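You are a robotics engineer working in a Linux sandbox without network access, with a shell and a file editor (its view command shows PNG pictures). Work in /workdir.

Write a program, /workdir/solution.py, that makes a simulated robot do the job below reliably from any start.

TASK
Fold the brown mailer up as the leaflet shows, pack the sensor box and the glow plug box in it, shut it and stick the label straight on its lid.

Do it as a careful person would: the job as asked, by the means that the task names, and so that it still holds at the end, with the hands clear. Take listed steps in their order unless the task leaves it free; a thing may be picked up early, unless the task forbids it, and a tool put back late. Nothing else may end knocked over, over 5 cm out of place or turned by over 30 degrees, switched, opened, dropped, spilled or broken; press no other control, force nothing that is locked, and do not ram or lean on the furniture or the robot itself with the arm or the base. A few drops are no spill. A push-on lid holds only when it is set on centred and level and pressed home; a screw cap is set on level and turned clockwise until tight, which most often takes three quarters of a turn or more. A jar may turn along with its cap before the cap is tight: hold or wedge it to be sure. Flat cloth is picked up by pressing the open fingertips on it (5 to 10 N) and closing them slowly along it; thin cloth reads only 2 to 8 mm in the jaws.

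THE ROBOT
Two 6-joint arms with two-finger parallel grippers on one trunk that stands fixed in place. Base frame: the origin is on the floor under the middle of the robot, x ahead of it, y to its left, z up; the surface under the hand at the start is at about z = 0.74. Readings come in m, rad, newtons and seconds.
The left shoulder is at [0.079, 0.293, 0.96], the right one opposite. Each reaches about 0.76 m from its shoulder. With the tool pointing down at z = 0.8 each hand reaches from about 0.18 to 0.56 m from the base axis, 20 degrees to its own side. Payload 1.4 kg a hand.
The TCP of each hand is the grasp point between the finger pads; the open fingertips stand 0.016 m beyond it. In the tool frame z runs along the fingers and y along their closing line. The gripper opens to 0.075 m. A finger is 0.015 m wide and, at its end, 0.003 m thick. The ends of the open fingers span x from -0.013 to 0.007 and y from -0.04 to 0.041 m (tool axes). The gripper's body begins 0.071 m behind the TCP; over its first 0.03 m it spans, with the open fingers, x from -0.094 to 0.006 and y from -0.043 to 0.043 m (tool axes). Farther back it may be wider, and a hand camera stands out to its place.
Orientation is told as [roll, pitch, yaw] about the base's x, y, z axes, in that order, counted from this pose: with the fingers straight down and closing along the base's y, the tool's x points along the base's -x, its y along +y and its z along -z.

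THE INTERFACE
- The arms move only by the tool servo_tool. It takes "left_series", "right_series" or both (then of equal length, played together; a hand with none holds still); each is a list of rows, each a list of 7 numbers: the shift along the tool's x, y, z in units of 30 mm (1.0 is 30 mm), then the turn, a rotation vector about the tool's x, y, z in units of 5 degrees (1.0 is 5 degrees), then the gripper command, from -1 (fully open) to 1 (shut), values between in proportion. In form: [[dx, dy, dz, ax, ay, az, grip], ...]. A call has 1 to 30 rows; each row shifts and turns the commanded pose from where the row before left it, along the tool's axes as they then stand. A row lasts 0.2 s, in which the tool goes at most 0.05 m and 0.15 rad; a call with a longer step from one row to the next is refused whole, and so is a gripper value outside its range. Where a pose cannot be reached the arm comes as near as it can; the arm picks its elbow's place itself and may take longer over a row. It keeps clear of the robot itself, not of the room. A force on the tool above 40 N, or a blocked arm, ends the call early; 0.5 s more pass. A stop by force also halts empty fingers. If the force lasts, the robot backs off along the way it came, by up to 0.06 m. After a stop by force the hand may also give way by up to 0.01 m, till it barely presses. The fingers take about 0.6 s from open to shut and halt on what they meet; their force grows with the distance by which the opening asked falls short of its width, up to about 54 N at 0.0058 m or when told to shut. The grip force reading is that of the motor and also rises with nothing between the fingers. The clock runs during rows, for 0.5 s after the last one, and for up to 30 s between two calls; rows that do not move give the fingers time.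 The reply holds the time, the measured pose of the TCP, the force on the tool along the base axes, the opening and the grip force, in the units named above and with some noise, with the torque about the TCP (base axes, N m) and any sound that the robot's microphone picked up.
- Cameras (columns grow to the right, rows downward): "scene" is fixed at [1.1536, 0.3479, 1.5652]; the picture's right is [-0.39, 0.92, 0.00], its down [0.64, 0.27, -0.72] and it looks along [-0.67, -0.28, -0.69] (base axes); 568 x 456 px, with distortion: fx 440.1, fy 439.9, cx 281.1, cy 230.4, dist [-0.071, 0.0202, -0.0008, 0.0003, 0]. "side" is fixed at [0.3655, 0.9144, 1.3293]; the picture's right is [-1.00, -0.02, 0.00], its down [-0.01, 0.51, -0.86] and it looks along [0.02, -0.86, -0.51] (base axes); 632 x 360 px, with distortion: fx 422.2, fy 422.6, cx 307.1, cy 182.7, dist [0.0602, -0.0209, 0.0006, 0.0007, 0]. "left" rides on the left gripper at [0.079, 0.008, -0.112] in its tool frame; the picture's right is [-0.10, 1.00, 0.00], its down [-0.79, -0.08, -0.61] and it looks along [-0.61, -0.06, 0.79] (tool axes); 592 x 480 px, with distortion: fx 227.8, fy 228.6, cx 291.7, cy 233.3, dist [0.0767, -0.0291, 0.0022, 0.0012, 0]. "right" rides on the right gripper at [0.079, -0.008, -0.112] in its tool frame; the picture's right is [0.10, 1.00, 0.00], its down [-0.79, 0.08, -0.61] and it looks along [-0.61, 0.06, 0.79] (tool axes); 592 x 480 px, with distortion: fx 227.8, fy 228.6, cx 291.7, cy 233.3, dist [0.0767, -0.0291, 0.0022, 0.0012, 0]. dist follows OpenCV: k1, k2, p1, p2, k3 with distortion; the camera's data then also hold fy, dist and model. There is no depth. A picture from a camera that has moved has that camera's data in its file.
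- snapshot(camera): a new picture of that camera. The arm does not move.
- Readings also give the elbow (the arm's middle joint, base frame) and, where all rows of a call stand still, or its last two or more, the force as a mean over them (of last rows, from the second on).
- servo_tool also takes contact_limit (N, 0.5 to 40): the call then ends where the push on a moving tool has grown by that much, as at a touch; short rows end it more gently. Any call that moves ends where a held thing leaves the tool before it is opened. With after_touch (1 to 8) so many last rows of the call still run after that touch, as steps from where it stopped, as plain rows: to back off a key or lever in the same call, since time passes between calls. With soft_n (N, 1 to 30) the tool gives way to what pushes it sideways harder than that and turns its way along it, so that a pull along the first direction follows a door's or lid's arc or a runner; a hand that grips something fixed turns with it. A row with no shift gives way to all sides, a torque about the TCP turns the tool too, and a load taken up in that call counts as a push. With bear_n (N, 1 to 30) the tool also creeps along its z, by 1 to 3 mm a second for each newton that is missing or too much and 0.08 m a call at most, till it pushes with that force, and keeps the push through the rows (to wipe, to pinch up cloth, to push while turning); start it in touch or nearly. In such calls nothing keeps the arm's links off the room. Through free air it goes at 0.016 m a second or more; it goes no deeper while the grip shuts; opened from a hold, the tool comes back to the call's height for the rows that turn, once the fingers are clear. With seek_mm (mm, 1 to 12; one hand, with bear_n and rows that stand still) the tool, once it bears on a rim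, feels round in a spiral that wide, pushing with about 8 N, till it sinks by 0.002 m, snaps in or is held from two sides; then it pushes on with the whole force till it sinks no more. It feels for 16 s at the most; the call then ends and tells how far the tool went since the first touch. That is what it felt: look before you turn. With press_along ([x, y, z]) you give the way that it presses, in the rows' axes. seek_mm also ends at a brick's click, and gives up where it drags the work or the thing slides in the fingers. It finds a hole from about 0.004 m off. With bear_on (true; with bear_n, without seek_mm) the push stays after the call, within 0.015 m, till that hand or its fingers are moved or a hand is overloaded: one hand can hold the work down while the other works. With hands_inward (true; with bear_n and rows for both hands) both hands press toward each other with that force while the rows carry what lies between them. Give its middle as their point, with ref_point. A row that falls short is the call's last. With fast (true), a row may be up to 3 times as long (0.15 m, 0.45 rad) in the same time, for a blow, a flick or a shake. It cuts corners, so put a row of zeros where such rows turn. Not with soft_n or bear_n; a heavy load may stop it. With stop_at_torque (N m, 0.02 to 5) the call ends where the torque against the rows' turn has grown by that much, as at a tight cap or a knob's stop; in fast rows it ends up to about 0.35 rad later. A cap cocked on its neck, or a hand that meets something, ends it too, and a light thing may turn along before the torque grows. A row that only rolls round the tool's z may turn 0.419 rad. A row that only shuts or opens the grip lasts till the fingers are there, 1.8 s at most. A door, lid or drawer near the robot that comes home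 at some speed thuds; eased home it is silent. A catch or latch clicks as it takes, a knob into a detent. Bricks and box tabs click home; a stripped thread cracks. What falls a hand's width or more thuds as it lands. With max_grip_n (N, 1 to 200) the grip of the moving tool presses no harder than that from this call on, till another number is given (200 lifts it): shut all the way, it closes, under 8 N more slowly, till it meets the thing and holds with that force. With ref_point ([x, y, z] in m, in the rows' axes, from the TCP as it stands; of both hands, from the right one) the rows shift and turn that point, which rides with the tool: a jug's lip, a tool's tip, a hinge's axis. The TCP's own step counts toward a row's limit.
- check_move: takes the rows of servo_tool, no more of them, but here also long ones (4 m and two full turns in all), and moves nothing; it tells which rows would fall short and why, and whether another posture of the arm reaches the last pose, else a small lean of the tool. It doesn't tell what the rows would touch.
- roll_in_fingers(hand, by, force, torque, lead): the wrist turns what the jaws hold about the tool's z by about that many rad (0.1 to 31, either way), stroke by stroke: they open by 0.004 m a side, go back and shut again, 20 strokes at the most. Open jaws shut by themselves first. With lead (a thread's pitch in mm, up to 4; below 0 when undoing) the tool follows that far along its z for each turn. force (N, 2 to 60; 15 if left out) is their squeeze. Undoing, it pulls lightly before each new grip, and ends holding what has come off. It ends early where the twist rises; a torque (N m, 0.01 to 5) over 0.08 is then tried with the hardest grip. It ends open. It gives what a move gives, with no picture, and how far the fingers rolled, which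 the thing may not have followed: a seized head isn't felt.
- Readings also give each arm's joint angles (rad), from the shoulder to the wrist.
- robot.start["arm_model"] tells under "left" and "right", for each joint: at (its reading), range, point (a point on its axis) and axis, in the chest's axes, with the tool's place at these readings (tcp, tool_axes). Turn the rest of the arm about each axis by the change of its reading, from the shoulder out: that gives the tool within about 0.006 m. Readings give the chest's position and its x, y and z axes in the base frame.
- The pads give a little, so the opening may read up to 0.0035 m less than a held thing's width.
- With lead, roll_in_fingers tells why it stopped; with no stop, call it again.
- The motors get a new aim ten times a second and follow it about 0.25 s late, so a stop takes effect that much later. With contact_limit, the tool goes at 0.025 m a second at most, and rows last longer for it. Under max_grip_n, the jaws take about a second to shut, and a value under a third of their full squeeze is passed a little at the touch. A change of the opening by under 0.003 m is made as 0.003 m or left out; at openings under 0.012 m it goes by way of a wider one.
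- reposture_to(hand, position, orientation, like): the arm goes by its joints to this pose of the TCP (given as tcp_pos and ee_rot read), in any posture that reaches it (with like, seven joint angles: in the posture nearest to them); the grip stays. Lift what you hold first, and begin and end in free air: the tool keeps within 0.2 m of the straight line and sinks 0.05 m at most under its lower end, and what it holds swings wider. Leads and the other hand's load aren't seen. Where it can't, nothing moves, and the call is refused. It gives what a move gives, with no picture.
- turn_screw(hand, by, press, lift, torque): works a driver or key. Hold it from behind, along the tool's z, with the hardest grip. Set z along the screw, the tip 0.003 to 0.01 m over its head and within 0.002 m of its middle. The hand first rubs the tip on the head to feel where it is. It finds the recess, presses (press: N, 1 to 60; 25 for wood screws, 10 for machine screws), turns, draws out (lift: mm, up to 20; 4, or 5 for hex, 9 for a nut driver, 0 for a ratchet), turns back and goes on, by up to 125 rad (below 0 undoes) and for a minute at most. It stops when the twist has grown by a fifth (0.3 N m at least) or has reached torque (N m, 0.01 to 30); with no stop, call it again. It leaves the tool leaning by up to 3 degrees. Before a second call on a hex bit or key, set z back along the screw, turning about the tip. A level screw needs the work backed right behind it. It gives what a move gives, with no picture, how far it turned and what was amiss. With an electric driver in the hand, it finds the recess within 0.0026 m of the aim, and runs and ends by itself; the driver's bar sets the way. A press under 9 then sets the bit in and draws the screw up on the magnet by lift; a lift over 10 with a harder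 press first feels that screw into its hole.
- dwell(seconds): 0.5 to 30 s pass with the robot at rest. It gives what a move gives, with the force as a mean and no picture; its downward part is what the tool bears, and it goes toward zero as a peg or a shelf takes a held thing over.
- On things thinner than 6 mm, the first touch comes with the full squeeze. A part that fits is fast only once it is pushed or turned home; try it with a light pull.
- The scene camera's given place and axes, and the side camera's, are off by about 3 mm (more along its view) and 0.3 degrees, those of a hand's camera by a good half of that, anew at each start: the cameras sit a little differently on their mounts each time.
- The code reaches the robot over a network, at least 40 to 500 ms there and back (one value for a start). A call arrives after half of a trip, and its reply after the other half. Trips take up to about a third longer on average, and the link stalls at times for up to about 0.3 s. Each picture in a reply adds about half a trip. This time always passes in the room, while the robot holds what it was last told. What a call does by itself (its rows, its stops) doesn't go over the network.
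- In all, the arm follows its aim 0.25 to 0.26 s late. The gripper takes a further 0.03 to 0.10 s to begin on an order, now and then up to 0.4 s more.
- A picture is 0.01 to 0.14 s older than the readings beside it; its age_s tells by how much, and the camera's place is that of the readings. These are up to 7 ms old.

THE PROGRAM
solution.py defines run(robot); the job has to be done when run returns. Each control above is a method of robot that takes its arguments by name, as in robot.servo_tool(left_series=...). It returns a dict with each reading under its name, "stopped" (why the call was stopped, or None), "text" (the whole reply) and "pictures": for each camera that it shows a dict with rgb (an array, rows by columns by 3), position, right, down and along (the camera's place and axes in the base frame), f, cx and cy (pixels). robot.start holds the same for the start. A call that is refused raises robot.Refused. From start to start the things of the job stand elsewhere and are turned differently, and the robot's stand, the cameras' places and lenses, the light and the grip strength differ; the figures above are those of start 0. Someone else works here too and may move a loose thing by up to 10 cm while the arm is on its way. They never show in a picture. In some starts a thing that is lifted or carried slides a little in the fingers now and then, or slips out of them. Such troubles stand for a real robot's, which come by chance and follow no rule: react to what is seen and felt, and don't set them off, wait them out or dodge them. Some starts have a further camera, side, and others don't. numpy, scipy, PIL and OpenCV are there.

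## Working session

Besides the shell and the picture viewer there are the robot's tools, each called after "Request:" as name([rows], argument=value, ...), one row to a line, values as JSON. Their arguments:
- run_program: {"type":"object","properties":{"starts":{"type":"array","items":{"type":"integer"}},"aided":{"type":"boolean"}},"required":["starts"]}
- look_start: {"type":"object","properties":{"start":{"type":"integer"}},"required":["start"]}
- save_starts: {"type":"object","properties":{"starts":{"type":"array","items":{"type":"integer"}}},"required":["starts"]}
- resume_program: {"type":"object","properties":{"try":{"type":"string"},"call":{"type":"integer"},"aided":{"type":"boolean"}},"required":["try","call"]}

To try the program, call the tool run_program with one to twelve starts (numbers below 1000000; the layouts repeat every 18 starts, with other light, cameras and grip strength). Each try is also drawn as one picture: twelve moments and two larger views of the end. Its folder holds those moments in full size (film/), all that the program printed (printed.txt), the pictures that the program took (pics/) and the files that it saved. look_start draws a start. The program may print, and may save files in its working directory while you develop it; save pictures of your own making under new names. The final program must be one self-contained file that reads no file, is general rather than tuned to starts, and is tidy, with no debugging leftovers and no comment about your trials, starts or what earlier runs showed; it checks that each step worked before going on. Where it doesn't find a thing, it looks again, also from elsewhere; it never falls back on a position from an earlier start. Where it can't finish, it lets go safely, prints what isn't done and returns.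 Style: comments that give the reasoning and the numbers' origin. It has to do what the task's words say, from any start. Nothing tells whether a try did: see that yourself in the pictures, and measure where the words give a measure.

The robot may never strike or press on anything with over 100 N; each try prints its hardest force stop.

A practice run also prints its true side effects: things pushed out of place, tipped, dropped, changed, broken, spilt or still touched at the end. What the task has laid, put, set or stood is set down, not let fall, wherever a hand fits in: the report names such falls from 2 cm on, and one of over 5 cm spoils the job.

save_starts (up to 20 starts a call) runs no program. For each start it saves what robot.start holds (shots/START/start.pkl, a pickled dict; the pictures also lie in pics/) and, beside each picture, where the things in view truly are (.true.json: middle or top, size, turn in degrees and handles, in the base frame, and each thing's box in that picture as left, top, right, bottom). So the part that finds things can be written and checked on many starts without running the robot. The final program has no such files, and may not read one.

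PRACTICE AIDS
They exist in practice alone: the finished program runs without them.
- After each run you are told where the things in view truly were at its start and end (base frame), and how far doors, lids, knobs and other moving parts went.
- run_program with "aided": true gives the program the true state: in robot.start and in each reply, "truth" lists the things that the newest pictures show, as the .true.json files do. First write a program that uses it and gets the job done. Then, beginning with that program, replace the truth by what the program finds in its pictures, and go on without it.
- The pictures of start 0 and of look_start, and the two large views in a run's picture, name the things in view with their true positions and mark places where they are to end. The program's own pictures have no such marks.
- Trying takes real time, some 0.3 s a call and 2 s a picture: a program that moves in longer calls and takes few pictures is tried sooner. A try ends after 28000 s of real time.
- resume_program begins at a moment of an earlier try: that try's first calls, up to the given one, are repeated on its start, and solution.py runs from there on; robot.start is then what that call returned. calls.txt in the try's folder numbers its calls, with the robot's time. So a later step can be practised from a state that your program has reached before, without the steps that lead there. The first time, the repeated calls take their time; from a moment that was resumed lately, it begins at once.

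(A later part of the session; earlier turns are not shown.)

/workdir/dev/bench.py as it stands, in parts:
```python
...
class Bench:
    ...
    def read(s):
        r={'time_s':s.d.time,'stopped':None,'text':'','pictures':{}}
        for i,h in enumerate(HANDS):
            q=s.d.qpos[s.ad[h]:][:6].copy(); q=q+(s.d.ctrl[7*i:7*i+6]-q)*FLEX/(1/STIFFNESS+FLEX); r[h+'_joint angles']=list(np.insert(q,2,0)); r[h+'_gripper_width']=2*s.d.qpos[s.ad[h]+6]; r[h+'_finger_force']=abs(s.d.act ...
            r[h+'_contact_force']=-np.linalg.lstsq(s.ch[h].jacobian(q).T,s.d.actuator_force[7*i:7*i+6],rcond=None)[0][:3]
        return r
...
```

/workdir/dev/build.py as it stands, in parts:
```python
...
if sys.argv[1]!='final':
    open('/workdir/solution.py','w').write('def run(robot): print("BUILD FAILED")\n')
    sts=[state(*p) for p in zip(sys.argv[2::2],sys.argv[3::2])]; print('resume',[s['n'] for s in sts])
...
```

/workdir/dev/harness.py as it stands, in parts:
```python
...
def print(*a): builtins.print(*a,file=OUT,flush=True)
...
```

```bash
cd /workdir && cat src/40_vision.py src/45_track.py
```

```text
# ------------------------------------------------------------------ pictures

class View:
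    """One picture, its lens, and the camera's pose (read at first, then corrected)."""

    COARSE = 4      # pixels to a cell of the map of what screens the view

    def __init__(self, camera, picture, joints=None, bend=0, newtons=0):
        self.camera, self.joints, self.bend = camera, joints, bend
        self.rgb = np.asarray(picture["rgb"])
        self.height, self.width = self.rgb.shape[:2]
        self.focal = np.array([picture["f"], picture.get("fy", picture["f"])])
        self.centre = np.array([picture["cx"], picture["cy"]])
        self.dist = np.array(picture.get("dist", np.zeros(5)), float)
        axes = np.array([picture[k] for k in ("right", "down", "along")], float).T
        self.pose = self.read = pose(picture["position"], Rotation.from_matrix(axes).as_matrix())
        # Play in the joints leaves a hand picture 0.6 mm and 0.1 degrees off the arm's model, more under load.
        self.play = np.repeat([0.0006, rad(0.1)], 3) * (1 + newtons / 3 if camera in HANDS else 0.3)
        self.jitter = np.zeros(6)
        # Logarithms turn the light's strength and a camera's colour cast into plain offsets.
        red, green, blue = np.moveaxis(cv2.GaussianBlur(np.log(self.rgb.astype(np.float32) + 6), (0, 0), 0.7), -1, 0)
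        self.light, self.warmth = (red + green + blue) / 3, red - blue
        self.green = green - (2 * red + blue) / 3       # nil for card as for grey things
        smooth = cv2.GaussianBlur(np.log(self.rgb.mean(-1, dtype=np.float32) + 20), (0, 0), 0.9)
        self.slope = np.stack(np.gradient(smooth)[::-1], -1)
        self.card = self.sight_lines = self.robot_screen = self.screen = None

    def balance(self, table_light, table_warmth):
        """Rates each pixel from -1 (not card) to 1. Card is 0.45 warmer than the table, less where it glares."""
        self.warmth = self.warmth - table_warmth
        middle = np.interp(self.light, np.log([40, 150, 200]), [0.30, 0.27, 0.18]).astype(np.float32)
        brown = np.minimum((self.warmth - middle) / 0.12, (0.2 - np.abs(cv2.blur(self.green, (3, 3)))) / 0.05)
        self.card = brown.clip(-1, 1) * ((self.light - np.log(12)) / 0.4).clip(0, 1)
        self.light = self.light - table_light

    def hide_robot(self, centres, radii):
        """Notes how far one can see in each direction before the robot is in the way."""
        cells = np.stack(np.meshgrid(*(np.arange(0, n + self.COARSE, self.COARSE) for n in (self.width, self.height))), -1)
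        self.sight_lines = self.rays(cells).astype(np.float32).reshape(*cells.shape[:2], 3)
        centres = (centres - self.eye).astype(np.float32)
        along = self.sight_lines @ centres.T
        inside = (radii ** 2 - (centres ** 2).sum(1)).astype(np.float32) + along ** 2
        entry = along - np.sqrt(np.abs(inside))
        self.robot_screen = np.where((inside > 0) & (entry > 0.02), entry, np.inf).min(-1)

    def hide(self, blocks):
        """The same with these things in the way as well."""
        self.screen = self.robot_screen
        for back, low, high in [BEAM, *blocks]:
            lines = np.moveaxis(self.sight_lines @ back[:3, :3].T + 1e-9, -1, 0)
            first, second = ((corner - apply(back, self.eye))[:, None, None] / lines for corner in (low, high))
            entry, out = reduce(np.maximum, np.minimum(first, second)), reduce(np.minimum, np.maximum(first, second))
            self.screen = np.where((0 < entry) & (entry < out), np.minimum(self.screen, entry), self.screen)

    @property
    def eye(self):
        return self.pose[:3, 3]

    def project(self, P):
        """Pixels of base-frame points; those far outside the view land far outside the picture."""
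        c = (np.asarray(P, float) - self.eye) @ self.pose[:3, :3]
        depth = np.maximum(c[..., 2], 1e-3)
        x, y = c[..., 0] / depth, c[..., 1] / depth
        r2 = x * x + y * y
        near = np.minimum(r2, 3.0)      # the distortion polynomial holds only inside the picture
        k1, k2, p1, p2, k3 = self.dist
        radial = 1 + near * (k1 + near * (k2 + near * k3))
        fade = near / np.maximum(r2, 1e-12)
        u = x * radial + fade * (2 * p1 * x * y + p2 * (r2 + 2 * x * x))
        v = y * radial + fade * (2 * p2 * x * y + p1 * (r2 + 2 * y * y))
        return np.clip(np.stack([u, v], -1) * self.focal + self.centre, -2e4, 2e4)

    def rays(self, uv):
        """Base-frame directions through pixels."""
        K = np.array([[self.focal[0], 0, self.centre[0]], [0, self.focal[1], self.centre[1]], [0, 0, 1]])
        xy = cv2.undistortPoints(np.asarray(uv, float).reshape(-1, 1, 2), K, self.dist)[:, 0]
        return unit(np.c_[xy, np.ones(len(xy))] @ self.pose[:3, :3].T)

    def on_level(self, uv, z):
        """Where the rays through pixels meet the level z."""
        d = self.rays(uv)
        return self.eye + d * ((z - self.eye[2]) / np.minimum(d[:, 2], -1e-6))[:, None]

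    def holds(self, uv, border=3):
        return ((uv[..., 0] > border) & (uv[..., 0] < self.width - 1 - border)
                & (uv[..., 1] > border) & (uv[..., 1] < self.height - 1 - border))

    def shows(self, P, uv):
        """Whether these pixels lie in the picture with a free view as far as the points P."""
        return self.holds(uv) & (self.pick(self.screen, uv / self.COARSE) > np.linalg.norm(P - self.eye, axis=-1))

    @staticmethod
    def pick(image, uv):
        column, row = ((uv[..., i] + 0.5).astype(int).clip(0, image.shape[1 - i] - 1) for i in (0, 1))
        return image[row, column]

    def across(self, P, along):
        """Pixels of points on lines, and the pixel directions square to those lines."""
        uv = self.project(P)
        return uv, unit(self.project(P + 1e-4 * along) - uv)[..., ::-1] * [1, -1]

    def edge_strength(self, uv, n, spread):
        """The steepest change of brightness across a line, less that along it, within so many pixels."""
        slope = self.pick(self.slope, uv + np.multiply.outer(np.linspace(-1, 1, 5), n * spread[..., None]))
        return (np.abs(slope[..., 0] * n[..., 0] + slope[..., 1] * n[..., 1])
                - np.abs(slope[..., 0] * n[..., 1] - slope[..., 1] * n[..., 0])).max(0)


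def carried(frames, owner, P, directions=False):
    """Points of the flat blank, each taken along with its own panel."""
    own = frames[..., owner, :3, :]
    return (own[..., :3] @ P[..., None])[..., 0] + (0 if directions else own[..., 3])


def panel_hits(frames, eye, P):
    """How far beyond each point the ray to it meets each panel: negative before it, infinite if not at all."""
    R = frames[..., :3, :3]
    start, way = (eye - frames[..., None, :3, 3]) @ R, (P - eye)[..., None, :, :] @ R
    t = (CARD / 2 - start[..., 2]) / (way[..., 2] + 1e-12)
    x, y = (((start[..., i] + t * way[..., i]) * 1000 + 300.5).clip(0, 599).astype(int) for i in (0, 1))
    met = (BLANK[y, x] == np.arange(len(NAMES))[:, None]) & (t > 0)
    return np.where(met, (t - 1) * np.linalg.norm(P - eye, axis=-1)[..., None, :], np.inf)


def evidence(view, frames, moving):
    """How well a picture bears out each of a stack of guesses at the poses of the moving panels.

    They should cover brown that no other panel explains, and their cut edges and sharp folds should
    show even against other card. A clear edge counts about 1 for each centimetre."""
    mine = moving[FACE_OWNER]
    P = carried(frames, FACE_OWNER[mine], FACE_PLACE[mine])
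    uv, met = view.project(P), np.isfinite(panel_hits(frames, view.eye, P))
    facing = np.abs((frames[..., :3, 2][:, FACE_OWNER[mine]] * unit(P - view.eye)).sum(-1))
    # Each point counts by the patch of picture that it covers, or a far guess would outscore a near one.
    distance = np.linalg.norm(P - view.eye, axis=-1)
    share = facing * ((np.median(distance) / distance) ** 2).clip(0.2, 6) * ~met[:, ~moving].any(1) / np.maximum(1, met.sum(1))
    score = 0.7 * (share * view.shows(P, uv) * view.pick(view.card, uv)).sum(1)
    mine = moving[RIM_OWNER] & (RIM_BEYOND < RIM_OWNER)
    ups = frames[..., :3, 2]
    sharp = (RIM_BEYOND[mine] < 0) | ((ups[:, RIM_OWNER[mine]] * ups[:, RIM_BEYOND[mine]]).sum(-1) < 0.7).all(0)
    P, along = carried(frames, RIM_OWNER[mine], RIM_PLACE[mine]), carried(frames, RIM_OWNER[mine], np.cross(Z, RIM_NORMAL[mine]), True)
    uv, n = view.across(P, along)
    length = np.linalg.norm(np.cross(along, unit(P - view.eye)), axis=-1)
    seen = sharp & view.shows(P, uv) & (panel_hits(frames, view.eye, P).min(1) > -0.001)
    strength = view.edge_strength(uv, n, (0.002 * view.focal[0] / np.linalg.norm(P - view.eye, axis=-1)).clip(0.7, 4))
    return score + (seen * length * np.interp(strength, [0.005, 0.035], [-0.5, 0.6])).sum(1)


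def silhouette(view, frames):
    """Points of the model that lie on its outline in this picture, with their outward pixel directions."""
    P, out = carried(frames, RIM_OWNER, RIM_PLACE), carried(frames, RIM_OWNER, RIM_NORMAL, True)
    up = frames[RIM_OWNER, :3, 2]
    uv, n = view.across(P, np.cross(up, out))
    n *= np.sign(((view.project(P + 1e-4 * out) - uv) * n).sum(1))[:, None]
    # Of the card's two faces, the one that stands farther out draws the outline.
    P = P + up * (CARD / 2) * np.sign(((view.project(P + 1e-4 * up) - uv) * n).sum(1))[:, None]
    uv = view.project(P)
    mask = np.zeros((view.height, view.width), np.uint8)
    for name, frame in zip(NAMES, frames):
        for face in view.project(apply(frame, OUTLINES[name] + CARD * np.array([[0 * Z], [Z]]))):
            cv2.fillPoly(mask, [np.round(face * 8).astype(np.int32)], 1, shift=3)
    mask = cv2.morphologyEx(mask, cv2.MORPH_CLOSE, np.ones((3, 3), np.uint8))
    free = view.shows(P, uv) & (view.pick(mask, uv + 2 * n) == 0) & (view.pick(mask, uv + 4 * n) == 0)
    return P[free], n[free], RIM_OWNER[free]


def find_edges(view, P, n, reach):
    """Pixel offsets along n, each within its reach, to where the card ends, and which of them were found."""
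    steps = np.arange(-reach.max(initial=1) - 3.5, reach.max(initial=1) + 3.6, 0.5)
    line = view.project(P)[:, None] + steps[:, None] * n[:, None]
    card = map_coordinates(view.card, [line[..., 1], line[..., 0]], order=1, mode="nearest")
    free, steps = view.shows(P[:, None], line), steps[4:-4]
    drop = (card[:, :-8] - card[:, 8:]) * free[:, :-8] * free[:, 8:]
    far = np.abs(steps) / reach[:, None]
    best = np.argmax(drop * (1 - 0.35 * far) * (far <= 1), 1)
    # Where the rating falls most steeply within 2 pixels of the best place is the edge.
    window = (best[:, None] + np.arange(9), best[:, None] + np.arange(8))
    fall = np.maximum(-np.diff(np.take_along_axis(card, window[0], 1)), 1e-3) ** 2
    offset = steps[0] - 1.75 + 0.5 * (fall * window[1]).sum(1) / fall.sum(1)
    return offset, drop[np.arange(len(P)), best] > 1


# ------------------------------------------------------------------ following the mailer

GOOD_FIT, POOR_FIT = 0.75, 0.5     # shares of the outline; a right model finds 0.8 to 0.95 of it, a wrong one under 0.4
SURE = 6.0                         # a crease counts as seen when its spread is under so many degrees
SWING = {"front": (0, 150), "back": (0, 130), "lid": (-45, 100), "tuck": (-45, 120), "ear": (-45, 130),
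         "wing": (-30, 140), "outer": (0, 92), "top": (0, 100), "inner": (-6, 110)}


def twist_pose(T, twist):
    """T shifted by twist[:3] and turned in place by twist[3:]."""
    return pose(T[:3, 3] + twist[:3], turn(twist[3:]) @ T[:3, :3])


class Tracker:
    """One Kalman filter for the mailer, both arms' errors and the fixed cameras' errors.

    The mailer's outline is known, so each picture of it both finds the mailer and
    calibrates the camera that took it, and with a hand camera the arm.
    """

    def __init__(self, chains):
        self.chains = chains
        spreads = {"mailer": np.r_[0.1, 0.1, 1.0, np.full(len(CREASES), 1e-3)]}
        spreads.update({hand: ARM_SPREAD for hand in HANDS})
        spreads.update({camera: np.r_[[0.004] * 3, [rad(0.3)] * 3] for camera in ("scene", "side")})
        ends = np.cumsum([len(s) for s in spreads.values()])
        self.part = {key: slice(end - len(s), end) for (key, s), end in zip(spreads.items(), ends)}
        self.x = np.zeros(ends[-1])
        self.cov = np.diag(np.concatenate(list(spreads.values())) ** 2)
        self.locked = set()     # creases that cannot move

    def __getitem__(self, key):
        return self.x[self.part[key]]

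    @property
    def frame(self):
        return frame_at(self.x[:3])

    @property
    def frames(self):
        return np.array(list(panel_poses(self["mailer"]).values()))

    def angle(self, crease):
        return deg(self.x[3 + CREASES.index(crease)])

    def doubt(self, crease):
        i = 3 + CREASES.index(crease)
        return deg(np.sqrt(self.cov[i, i]))

    def _forget(self, i, value, spread):
        self.x[i] = value
        self.cov[i, :] = self.cov[:, i] = 0
        self.cov[i, i] = spread ** 2

    def expect(self, crease, angle, spread=12):
        """Start afresh on a crease that has been worked on (degrees)."""
        self._forget(3 + CREASES.index(crease), rad(angle), rad(spread))

    def lock(self, crease, angle):
        self.expect(crease, angle, 0.5)
        self.locked.add(crease)

    def expect_place(self, place, spread):
        """Start afresh on x, y and yaw; the spread holds 0.14 m from the middle as well."""
        for i, s in enumerate((spread, spread, spread / 0.14)):
            self._forget(i, place[i], s)

    def loosen(self, spread, degrees):
        """The mailer may have slid by about this much, and what stands up may have swung."""
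        swing = [degrees * (frame[2, 2] < 0.998 and name not in self.locked) for name, frame in zip(CREASES, self.frames[1:])]
        part = self.part["mailer"]
        self.cov[part, part] += np.diag(np.r_[spread, spread, spread / 0.14, rad(swing)]) ** 2

    # -------------------------------------------------------------- the cameras

    def camera_pose(self, view, error):
        if view.camera not in HANDS:
            return twist_pose(view.read, error)
        chain = self.chains[view.camera]
        seat = inverse(chain.tip(view.joints)) @ view.read
        return chain.tip(view.joints - view.bend, error) @ twist_pose(seat, np.r_[error[19:22], error[16:19]])

    def place(self, view):
        view.pose = twist_pose(self.camera_pose(view, self[view.camera]), view.jitter)

    def _camera_slope(self, view):
        """How the camera's pose changes with each of its error terms."""
        error = self[view.camera]
        T = self.camera_pose(view, error)
        moved = [self.camera_pose(view, error + 1e-5 * e) for e in np.eye(len(error))]
        return np.array([np.r_[M[:3, 3] - T[:3, 3], turn_of(M[:3, :3] @ T[:3, :3].T)] for M in moved]).T / 1e-5

    # -------------------------------------------------------------- fine fitting

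    @staticmethod
    def _slopes(view, frames, P, n, owner):
        """Change of each point's pixel along n with the mailer's state and with the camera's pose."""
        g = ((view.project(P + 1e-5 * np.eye(3)[:, None]) - view.project(P)) * n).sum(-1).T / 1e-5
        moment = np.cross(P, g)
        columns = [g[:, 0], g[:, 1], (moment - np.cross(frames[0, :3, 3], g))[:, 2]]
        for i, (name, frame) in enumerate(zip(CREASES, frames[1:])):
            point, axis = apply(frame, PANELS[name][1]), frame[:3, :3] @ PANELS[name][2]
            columns.append((moment @ axis - g @ np.cross(axis, point)) * ANCESTRY[owner, i])
        return np.array(columns).T, -np.c_[g, moment - np.cross(view.eye, g)]

    def update(self, views):
        """Fits everything to the outline in these pictures, searching ever fewer pixels round by round.

        Returns the share of the expected outline that was found in place.
        """
        prior, size = self.x.copy(), len(self.x)
        slopes = [self._camera_slope(view) for view in views]
        spread = np.diag(np.concatenate([np.zeros(size)] + [view.play ** 2 for view in views]))
        spread[:size, :size] = self.cov
        known = inverse(spread)
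        for view in views:
            view.jitter = np.zeros(6)
            self.place(view)
        for most in (30, 18, 11, 7, 4, 3):
            frames, found = self.frames, []
            for k, (view, slope) in enumerate(zip(views, slopes)):
                P, n, owner = silhouette(view, frames)
                by_mailer, by_camera = self._slopes(view, frames, P, n, owner)
                J = np.zeros((len(P), len(spread)))
                J[:, self.part["mailer"]] = by_mailer
                J[:, self.part[view.camera]] = by_camera @ slope
                J[:, size + 6 * k:][:, :6] = by_camera
                reach = np.minimum(most, 2.5 + 2.5 * np.sqrt(((J @ spread) * J).sum(1)))
                found.append((J, reach, *find_edges(view, P, n, reach)))
            J, reach, offset, good = (np.concatenate(part) for part in zip(*found))
            away = np.concatenate([self.x - prior] + [view.jitter for view in views])
            rest = offset
            for _ in range(4):
                # Neighbouring points share their errors, so each counts as 1.2 px, not its true 0.3 px.
                weight = good / (1 + (rest / np.maximum(0.7, reach / 4)) ** 2) / np.maximum(1.2, reach / 3) ** 2
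                normal = (J.T * weight) @ J + known
                step = np.linalg.solve(normal, (J.T * weight) @ offset - known @ away)
                rest = offset - J @ step
            self.x += step[:size]
            for view, jitter in zip(views, step[size:].reshape(-1, 6)):
                view.jitter = view.jitter + jitter
                self.place(view)
        self.cov = inverse(normal)[:size, :size]
        return (good & (np.abs(rest) < 2)).sum() / (len(good) + 3)

    # -------------------------------------------------------------- coarse searching

    def sweep(self, views, crease):
        """Tries all angles of a crease against the pictures and takes the best; tells whether that was news."""
        i, frames, now, doubt = CREASES.index(crease), self.frames, self.angle(crease), self.doubt(crease)
        low, high = SWING[crease.split()[-1]]
        change = 3.0 * np.arange(min(0, (low - now) // 3), max(0, (high - now) // 3) + 1)
        point, axis = apply(frames[i + 1], PANELS[crease][1]), frames[i + 1, :3, :3] @ PANELS[crease][2]
        motions = np.array([about(point, axis * a) for a in rad(change)])
        guesses = np.where(ANCESTRY[:, i, None, None], motions[:, None] @ frames, frames)
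        possible = (apply(guesses[:, i + 1], OUTLINES[crease])[..., 2].min(1) > TABLE - 0.003) | (change == 0)
        change, guesses = change[possible], guesses[possible]
        # It takes little to overrule what a hand should have done, and much for a crease that none has touched.
        score = sum(evidence(view, guesses, ANCESTRY[:, i]) for view in views)
        belief = score - np.minimum(0.5 * (change / max(doubt, 3)) ** 2, 3 if doubt > SURE else 15)
        best = np.argmax(belief)
        lead = score[best] - score[np.abs(change - change[best]) > 10].max(initial=-99)
        news = abs(change[best]) > 7
        if news or doubt > SURE:
            self.expect(crease, now + change[best], 3.5 if lead > 2 else 12)
        return news

    def search(self, views, places, count):
        """From the best of these places, slides and turns the model until it lies on brown in all pictures."""
        points = apply(inverse(self.frame), carried(self.frames, FACE_OWNER, FACE_PLACE))[::4]

        def score(places):
            P, total = apply(frame_at(places), points), 0
            for view in views:
                uv = view.project(P)
                total = total + (view.shows(P, uv) * view.pick(view.card, uv).clip(max=0.2)).sum(1)
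            return total

        found, scores, around = [], score(places), grid_of(*[[0, -1, 1]] * 3) * [1, 1, 8]
        for _ in range(3 * count):
            place = places[np.argmax(scores)]
            scores[way_length(way_between(place, places)) < 0.05] = -np.inf
            for step in 0.016 * 0.75 ** np.arange(9):
                near = score(place + step * around)
                place = place + step * around[np.argmax(near)]
            if all(way_length(way_between(place, other)) > 0.012 for _, other in found):
                found.append((near.max(), place))
        return [place for _, place in sorted(found, key=lambda pair: -pair[0])[:count]]

    def _fit(self, views):
        """Sweeps and fine fits in turn; returns the share of the outline found, the state and its covariance."""
        x, cov = self.x.copy(), self.cov
        unsure = [3 + i for i, crease in enumerate(CREASES) if self.doubt(crease) > SURE]
        if unsure and self.update(views) > POOR_FIT:    # a sweep needs the rest of the model within 2 mm
            self.x[unsure] = x[unsure]
            x = self.x
        self.x, self.cov = x, cov
        for view in views:
            self.place(view)
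        for i in unsure:
            self.sweep(views, CREASES[i - 3])
        kept = (0,)
        for _ in range(3):
            fit = self.update(views)
            if fit < kept[0] - 0.04:                    # the last sweep has misled
                break
            kept = fit, self.x.copy(), self.cov.copy()
            if len(views) == 1 or fit < 0.35 or not any([self.sweep(views, crease) for crease in CREASES if crease not in self.locked]):
                break
        return kept

    def follow(self, views, places=None, enough=POOR_FIT):
        """Brings the model up to date, searching these places if it is not where it should be.

        Returns the share of its outline that was found; if that is not enough, nothing is changed."""
        x, cov = self.x.copy(), self.cov.copy()
        best = self._fit(views)
        if places is not None and (best[0] < GOOD_FIT or cov[0, 0] > 0.01 ** 2):
            self.x = x.copy()
            for view in views:
                view.jitter = np.zeros(6)
                self.place(view)
            for place in self.search(views, places, 3):
                self.x, self.cov = x.copy(), cov.copy()
                self.expect_place(place, 0.006)
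                best = max(best, self._fit(views), key=lambda result: result[0])
                if best[0] > GOOD_FIT:
                    break
        self.x, self.cov = best[1:] if best[0] > enough else (x, cov)
        for view in views:
            self.place(view)
        return best[0]
```

```bash
cd /workdir && cat src/47_things.py; sed -n '40,/^def label_aim/p' src/60_aims.py
```

```text
# ------------------------------------------------------------------ finding the other things
# Each rating runs from -1 to 1 over a picture whose light and warmth count from the table's.

def dark(view):
    return np.minimum((-view.light - 0.55) / 0.2, -view.card).clip(-1, 1)


def housing(view):
    """The feeder is dark, but the label covers a third of it."""
    return dark(view).clip(-0.3)


def paper(view):
    return np.minimum((view.light + 0.6) / 0.2, -view.card).clip(-1, 1)


def printed(view):
    """The leaflet's drawings: pale brown patches close to white. Its margins and its back are blank."""
    size = np.ones((15, 15), np.uint8) if view.camera in HANDS else np.ones((9, 9), np.uint8)
    return np.minimum(cv2.dilate(view.warmth, size) / 0.05 - 2, cv2.dilate(paper(view), size)).clip(-0.2, 1)


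def carton(view, tint, least):
    """A box's colour, of which glare leaves a third; its black stripe says nothing against it, and white print little."""
    colour = tint * np.interp(view.light, [-0.8, 0], [1, 3]) - least
    return np.maximum(colour.clip(-0.4, 1), 0.5 * dark(view) - 0.5)


def blue(view):
    return carton(view, np.minimum(-view.warmth, -view.green - view.warmth * 2 / 3) / 0.15, 1.7)


def green(view):
    return carton(view, np.minimum(view.green - view.warmth / 3, view.green + view.warmth / 2) / 0.08, 1.3)


def table_top(view):
    """Paler than the floor, or covered by card."""
    return np.maximum((view.light + 0.45) / 0.15, view.card).clip(-1, 1)


class Shape:
    """A block as the cameras know it: points that show its colour, and points along its edges."""

    def __init__(self, size, rating, least=0.62, lean=0, step=0.006):
        self.size, self.rating, self.least, self.step = size, rating, least, step
        self.seat = pose(R=turn(Y * rad(lean))) @ pose(size[2] / 2 * Z)
        self.radius = np.linalg.norm(size[:2]) / 2
        self.body = grid_of(*[np.linspace(-0.4, 0.4, 5) * s if s > 0.025 else [0.3 * s] for s in size])
        edges = []
        for along, a, b in (np.roll(np.eye(3), i, 0) for i in range(3)):
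            count = int(14 * (size @ along) / size.max())
            for t, i, j in grid_of((np.arange(count) + 0.5) / max(count, 1) - 0.5, [-1, 1], [-1, 1]):
                edges.append([size * (t * along + (i * a + j * b) / 2), along, i * a, j * b])
        self.points, self.along, *self.faces = np.swapaxes(edges, 0, 1)

    def block(self, frame):
        return block(frame, self.size * [-0.5, -0.5, 0], self.size * [0.5, 0.5, 1])

    def _colour(self, view, rating, frames):
        """The mean rating of the body's points, and the share of them that is in sight."""
        P = apply(frames, self.body)
        uv = view.project(P)
        seen = view.shows(P, uv)
        return np.array([(seen * view.pick(rating, uv)).mean(1), seen.mean(1)])

    def _beside(self, view, rating, frames):
        """How much of the same colour there is 2 cm from the block's foot, on the sides in sight."""
        out = np.repeat([X, -X, Y, -Y], 3, 0)
        foot = self.size * ((out - Z) / 2 + np.cross(Z, out) * np.tile([[-0.4], [0], [0.4]], (4, 1))) + 0.02 * out
        P = apply(frames, foot)
        uv, facing = view.project(P), ((apply(inverse(frames), [view.eye]) - foot) * out).sum(-1) > 0
        return (facing * view.shows(P, uv) * view.pick(rating, uv).clip(0)).sum(1) / np.maximum(1, facing.sum(1))

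    def _edges(self, view, frames, tolerance):
        P, to_eye = apply(frames, self.points), apply(inverse(frames), [view.eye]) - self.points
        uv, n = view.across(P, self.along @ np.swapaxes(frames[:, :3, :3], 1, 2))
        facing = np.any([(to_eye * face).sum(-1) > 0 for face in self.faces], 0)
        seen = (facing & view.shows(P, uv)) / facing.sum(1, keepdims=True)
        strength = view.edge_strength(uv, n, tolerance * view.focal[0] / np.linalg.norm(to_eye, axis=-1))
        return np.array([(seen * np.interp(strength, [0.005, 0.05, 0.4], [-0.3, 0.6, 1.3])).sum(1), seen.sum(1)])

    def find(self, views, places, ground=np.eye(4)):
        """The block's frame if the pictures show it near one of these places; ground moves the table's plane."""
        ratings, around = [self.rating(view) for view in views], grid_of(*[[0, -1, 1, -2, 2, -3, 3]] * 3) / [1, 1, self.radius]

        def rate(places, tolerance, weights):
            frames = ground @ frame_at(places) @ self.seat
            return (np.tensordot(weights, [self._colour(*pair, frames) for pair in zip(views, ratings)], 1),
                    np.tensordot(weights, [self._edges(view, frames, tolerance) for view in views], 1))

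        frames = ground @ frame_at(places) @ self.seat
        standing_out = sum(self._colour(*pair, frames)[0] - 1.3 * self._beside(*pair, frames) for pair in zip(views, ratings))
        likely = np.argsort(-standing_out)[:800]
        places, scores = places[likely], 0.5 * standing_out[likely] + rate(places[likely], 1.3 * self.step, np.ones(len(views)))[1][0]
        best = (-np.inf, None)
        for _ in range(3):
            place = places[np.argmax(scores)]
            scores[np.linalg.norm((places - place) * [1, 1, self.radius], axis=1) < 4 * self.step] = -np.inf
            # The cameras disagree by some mm, so the one that sees the thing largest has the say.
            weights = np.array([view.focal[0] / gap(view.pose, ground @ frame_at(place))[0] / 400 for view in views]) ** 2
            for step in self.step / np.array([1, 3, 10]):
                near = place + step * around
                body, edges = rate(near, 0.6 * step, weights)
                i = np.argmax(0.5 * body[0] + edges[0])
                place = near[i]
            body, edges = (part[..., 0].T for part in rate(place[None], 0.4 * self.step, np.eye(len(views))))
            match, seen = 0.5 * body[0] + edges[0], edges[1]
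            # One far camera is too little for a small thing; and none with a free view may show the place empty.
            witnesses = {view.camera for view, agrees in zip(views, (seen > 0.45) & (match > 0.3 * seen)) if agrees}
            if (len(witnesses) + len(witnesses & set(HANDS)) > (self.radius < 0.1) and body[0].max() > 0.1
                    and match.sum() > self.least * seen.sum() and np.all(match[seen > 0.8] > 0.08)):
                best = max(best, (match.sum(), ground @ frame_at(place)), key=lambda found: found[0])
            if scores.max() <= 0:
                break
        return best[1]


SHAPES = {"glow plug box": Shape(BOXES["glow plug box"], blue), "sensor box": Shape(BOXES["sensor box"], green),
          "feeder": Shape(mm(120, 118, 75), housing, 0.55), "label": Shape(mm(56, 80, 0), paper, 0.9),
          "easel": Shape(mm(0, 420, 297), printed, 0.5, lean=27, step=0.012)}
LABEL_ON_FEEDER = pose(mm(0, -43, 75))
# Where each is looked for: the part of the table within the arms' reach, and behind it for the leaflet.
HAUNTS = {name: grid_of(np.arange(0.22, 0.78, 0.016), np.arange(-0.2, 0.68, 0.016), rad(np.arange(0, 180, 20))) for name in BOXES}
HAUNTS["feeder"] = grid_of(np.arange(0.24, 0.7, 0.02), np.arange(-0.64, -0.05, 0.02), rad(np.arange(0, 90, 15)))
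HAUNTS["easel"] = grid_of(np.arange(0.55, 0.9, 0.02), np.arange(-0.4, 0.41, 0.025), rad(np.arange(-30, 31, 6)))
HAUNTS["mailer"] = grid_of(np.arange(0.2, 0.65, 0.04), np.arange(-0.26, 0.36, 0.04), rad(np.arange(-180, 180, 20)))
    tilted = about(flip * pivot / 1000, rad(tilt) * np.cross(flip * out, Z)) @ upright
    force = -newtons * (Z + flip * out * (0.08 + tilt / 220))
    return Aim(tilted, width / 1000, force, np.cross(flip * pivot / 1000 - tilted[:3, 3], force))


def front_aim(angle, r, rest=None):
    """Fingertips on the front wall, r mm from its crease. Given the angle at which the wall rests, they also
    push as hard as it takes: 0.26 N m for each rad of spring, which is 15 degrees and a third of the bend."""
    aim = at("right", on_panel("front", (30, -WALL_Y - r, -2.5), front=angle), 185, np.interp(angle, [20, 120, 165], [48, 66, 60]), -82)
    spring = 0 if rest is None else np.clip(angle - rest, 0, 15 + angle / 3)
    return aim.pushing(0.26 * rad(spring) / (r / 1000) * turn(-X * rad(angle)) @ Z)


def back_aim(angle, lid, x, y, camera=-44, lean=49, toward=48):
    return at("left", on_panel("tuck", (x, y, -3), back=angle, lid=lid, tuck=8 * (y > TUCK_Y)), camera, lean, toward)


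# The finger's way under the tuck and down the rising lid and back wall, as arguments of back_aim.
BACK_START = (0, 0, 80, 290)
BACK = [(0, 0, 65, 274), (4, 3, 62, 272), (10, 8, 60, 262), (18, 12, 58, 212), (30, 14, 58, 200),
        (41, 14, 58, 168, -55, 51, 56), (47, 8, 56, 132, -65, 52, 62), (53, 0, 54, 109, -70, 52, 65),
        (70, 0, 52, 107, -70, 51, 65), (90, 0, 50, 107, -75, 46, 68), (115, 0, 48, 107, -70, 38, 70),
        (140, 0, 45, 108, -60, 32, 70), (158, 0, 45, 105, -60, 30, 70)]
# Where the other hand pins the floor meanwhile, leaning out of the rising wall's way.
BACK_PIN = at("left", (0, -32, 2.8), -15, 49, -110, 6)
FRONT_PIN = at("right", (0, 22, 2.8), 180, 8, -175, 10)


def front_grasp(side, wall, x=-44, lean=32, width=None):
    """Jaws across the front wall, 22 mm below its rim, the wrist leaning away from the given side."""
    aim = at(side, (x, -WALL_Y, 46), 180, lean, 180)
    return Aim(about(mm(0, -WALL_Y, 1.4), X * rad(90 - wall)) @ aim.at, width and width / 1000)


def ear_aim(side, wall, angle, lean, off=4, height=16):
    way = {"front": [(-112, 50, -22), (-105, 50, -15), (-100, 50, -15), (-95, 56, -25), (-85, 57, -12)],
           "back": [(-69, 55, 13), (-80, 55, 0), (-90, 55, -10), (-120, 50, -30), (-135, 52, -45)]}[wall]
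    point = on_panel(f"right {wall} ear", (130, (WALL_Y + height) * (1 if wall == "back" else -1), -off), ear=angle, **{wall: lean})
    return at(side, point, *(np.interp(angle, [-13, 0, 45, 90, 140], column) for column in np.transpose(way)))


def roll_aim(side, x, z, lean, width, back=20, y=-10):
    """Jaws across a side wall, with the inner fingertip at x, z."""
    aim = at(side, (x, y, z), -90, np.hypot(lean, back), deg(np.arctan2(-back, lean)), width)
    across = aim.at[:3, 1]
    return aim.moved(across * np.sign(across[0]) * SIDE[side] * width / 2000)


# The way of the inner fingertip over a side wall: x, z, lean outward, opening, lean to the front, y.
# It keeps within 25 mm of the top, for pushed farther out the flap takes the whole bend in one crease.
ROLL_UP = [(245, 5, 50, 0, 10, -15), (210, 5, 50, 0, 10, -20), (182, 22, 50, 0, 12, -20), (160, 55, 46, 0, 18, -15),
           (130, 82, 42, 10, 25, -10), (100, 89, 40, 34, 30, -5), (83, 83, 36, 42, 33, 0)]
ROLL_AGAIN = [(120, 97, 50, 74, 25, -5), (70, 100, 46, 72, 30, 0), (54, 92, 42, 58, 34, 0)]
ROLL_DOWN = [(70, 70, 27, 40, 34, 0), (64, 56, 16, 39, 33, 2), (64, 45, 6, 36, 32, 4), (73, 38, 0, 25, 32, 5)]


def side_grasp(side, z, width=None, lean=32):
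    """Jaws across a side wall, the wrist leaning to the front to keep clear of the lid."""
    aim = at(side, (90, 5 - (z - 30) * np.tan(rad(32)) + 0.3 * (lean - 32), z), -90, lean, -90)
    return Aim(aim.at, width and width / 1000)


def top_aim(side, y):
    """Shut fingertips on a side wall's top, over its inner layer."""
    return at(side, (88.5, y, 70), -90, 20, -90)


def clamp_aim(hand, wall):
    return front_grasp(OTHER[hand], 89) if wall == "front" else side_grasp(hand, 42)


def box_grasp(flip=1, lean=0, width=None):
    """Jaws across a box's width, in a frame under its middle; the fingers widen toward that middle."""
    return Aim(tool(mm(7 * flip, 0, 7), flip * X, lean), width)


# Where the boxes are let go: x, y, yaw. Any farther right, the fingers' roots would meet the side wall.
BERTHS = {"glow plug box": mm(-2, 2, 0), "sensor box": mm(-2, 24, 0)}


def berth_aim(name, place=None, lean=0, width=None):
    """Jaws on a box in the mailer, tilted so that the wrist keeps off the standing lid."""
    x, y, yaw = BERTHS[name] if place is None else place
    tilt = rad(np.interp(y, [-0.012, 0.002, 0.024], [0, 8, 17]))
    return box_grasp(-1, lean, width).within(pose([x, y, CARD + BOXES[name][1] / 2 * np.sin(tilt)], turn(X * tilt) @ turn(Z * yaw)))


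def spread_aim(way):
    """The jaws opening from beside the back wall: the front finger goes that far, the hind one hardly at all."""
    return at("right", (-9, 33 - 360 * way, 12), 180, 12, -90, 1280 * way)


def lid_frame(lid, tuck):
    """Takes the mailer's frame along with a tuck that was upright."""
    return about(mm(0, WALL_Y, 1.4 + LID_Y - WALL_Y), X * rad(lid)) @ about(mm(0, WALL_Y, 1.4 + TUCK_Y - WALL_Y), X * rad(tuck))


def tuck_grasp(side, lid, tuck, width=None):
    """Jaws across the tuck, 22 mm from its crease, the wrist leaning out to the side."""
    return Aim(lid_frame(lid, tuck) @ at(side, (42, WALL_Y, 195), 0, 50, 0).at, width and width / 1000)


def wing_aim(side, lid, x, ahead, width):
    """Jaws across the lid's plane, the front fingertip at x and so many mm ahead of that plane."""
    aim = at(side, (x, WALL_Y - ahead, 127), -13, 70, -13, width)
    across = aim.at[:3, 1] * np.sign(aim.at[1, 1])
    return Aim(lid_frame(lid, 0) @ shifted(aim.at, across * width / 2000), aim.width)


def lid_aim(side, back, lid, ahead):
    """Open jaws across the lid's edge, past its flat wing, with the back wall at that angle."""
    return wing_aim(side, lid, 70, ahead, 70).within(about(mm(0, WALL_Y, 1.4), X * rad(back - 90)))


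WING = [(125, 16, 56), (114, 33, 58), (99, 43, 60), (80, 43, 58), (60, 38, 50), (46, 32, 42)]


def rim_aim(side):
    """Shut fingertips on a side wall's top, the hand leaning out of the lid's way."""
    return at(side, (91, -5, 71), -120, 35, -15, 3)


def tuck_aim(lid, tuck, r=42, width=74, off=3):
    """Jaws astride the tuck's crease: the front fingertip r mm along the tuck, the hind finger behind the lid."""
    axes = turn(X * rad(max(0, lid - 12))) @ at("right", Z, 0, np.interp(lid, [10, 60], [42, 10])).at[:3, :3]
    tip = on_panel("tuck", (15, TUCK_Y + r, -off), back=90, lid=lid, tuck=tuck)
    return Aim(pose((tip + axes[:, 1] * np.sign(axes[1, 1]) * width / 2) / 1000, axes), width / 1000)


# The tuck passes inside the front wall only when bent by 107 degrees, with the lid at about 56.
TUCK_IN = [(8, 108, 42, 50), (36, 117, 41, 44), (56, 116, 34, 37), (69, 112, 26, 29)]


def lid_press(y, z, lean, width, newtons):
    """The hind fingertip on the lid while the front one lets the tuck go."""
    aim = at("right", (15, y, z), 0, lean, -78, width)
    return aim.moved(-aim.at[:3, 1] * np.sign(aim.at[1, 1]) * width / 2000).pushing(-newtons * Z)


LID_DOWN = [lid_press(-27, 100, 20, 40, 6), lid_press(-32, 72, 12, 44, 11)]


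def label_aim(y, z, pitch, swing, flip, width=None):
```

```bash
cd /workdir && awk 'length($0)>140 && !/self.trace/ {print FILENAME": "FNR": "length($0)": "$0}' src/*.py; cat > tmp/unused.py <<'E'
import ast,re,collections
s=open('/workdir/solution.py').read(); t=ast.parse(s)
words=collections.Counter(re.findall(r'[A-Za-z_]\w*',re.sub(r'#.*|""".*?"""','',s)))
names=set()
for n in ast.walk(t):
    if isinstance(n,(ast.FunctionDef,ast.ClassDef)): names.add(n.name)
    if isinstance(n,ast.Name) and isinstance(n.ctx,ast.Store): names.add(n.id)
    if isinstance(n,ast.Attribute) and isinstance(n.ctx,ast.Store): names.add(n.attr)
    if isinstance(n,ast.alias): names.add(n.asname or n.name)
print([n for n in names if words[n]<2])
for f in ast.walk(t):
    if isinstance(f,ast.FunctionDef):
        st={n.id for n in ast.walk(f) if isinstance(n,ast.Name) and isinstance(n.ctx,ast.Store)}|{a.arg for a in f.args.args}
        ld={n.id for n in ast.walk(f) if isinstance(n,ast.Name) and isinstance(n.ctx,ast.Load)}
        if st-ld-{'_','self'}: print(f.name,st-ld-{'_','self'})
attrs=collections.Counter(n.attr for n in ast.walk(t) if isinstance(n,ast.Attribute) and isinstance(n.ctx,ast.Load))
print([n.attr for n in ast.walk(t) if isinstance(n,ast.Attribute) and isinstance(n.ctx,ast.Store) and not attrs[n.attr]])
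E
python3 tmp/unused.py; grep -n -i -E 'truth|trial|start [0-9]|earlier run|debug|open\(|trace' solution.py | cut -c1-160
```

```text
src/60_aims.py: 203: 141: LABEL_PINS = [at("left", (-20, 22, 68), camera, lean, toward) for lean, toward, camera in product((25, 38, 50), (20, 50, -10), (0, 40, -40))]
src/70_watch.py: 203: 142:         self.off_table = [block(pose(TABLE * Z), [-1, -1, -0.01], [near, 1, 0.025]), block(pose(TABLE * Z), [-1, left, -0.01], [1, 2, 0.025])]
src/75_handle.py: 136: 152:             score[keep] = np.min([score[keep], on_table, self.comfort(hand, poses, aim.width, self.things.values(), push=push, frames=frames[keep])], 0)
src/75_handle.py: 205: 153:         middle = middles[np.argmax(3 * np.minimum(self.mailer_gap(middles), 0.03) - np.linalg.norm(middles[:, :2] - WORK_PLACES[:, :2].mean(0), axis=1))]
src/75_handle.py: 317: 147:             first, last = (Aim(tool(point + d * way, turn(Z * camera) @ way, max(min(lean, 40), lean - 130 * d), home), 0.02 * abs(np.cos(camera)))
src/75_handle.py: 423: 144:         score = np.min([self.comfort("left", spots @ aim.at, FULL_OPENING, self.things.values(), 0.012) for aim in (grasp, backed(grasp, 0.06))]
src/80_job.py: 175: 141:             if self.room_here([("left", aim)]) > 0.4 and clearance((box, 0.02), self.obstacles()) > 0 and clearance((box, 0.035), TRUNK) > 0:
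src/80_job.py: 404: 145:             return steps + [Step(f"rolling the {side} wall", partial(self.roll_wall, side), lambda: side in self.latched, clamp, **{side: aims})]
['NO_ERROR', '__getitem__', 'DOWN', 'on_level', 'run']
arm_balls {'axes'}
calibrate {'chain'}
box_way {'low'}
[]
```

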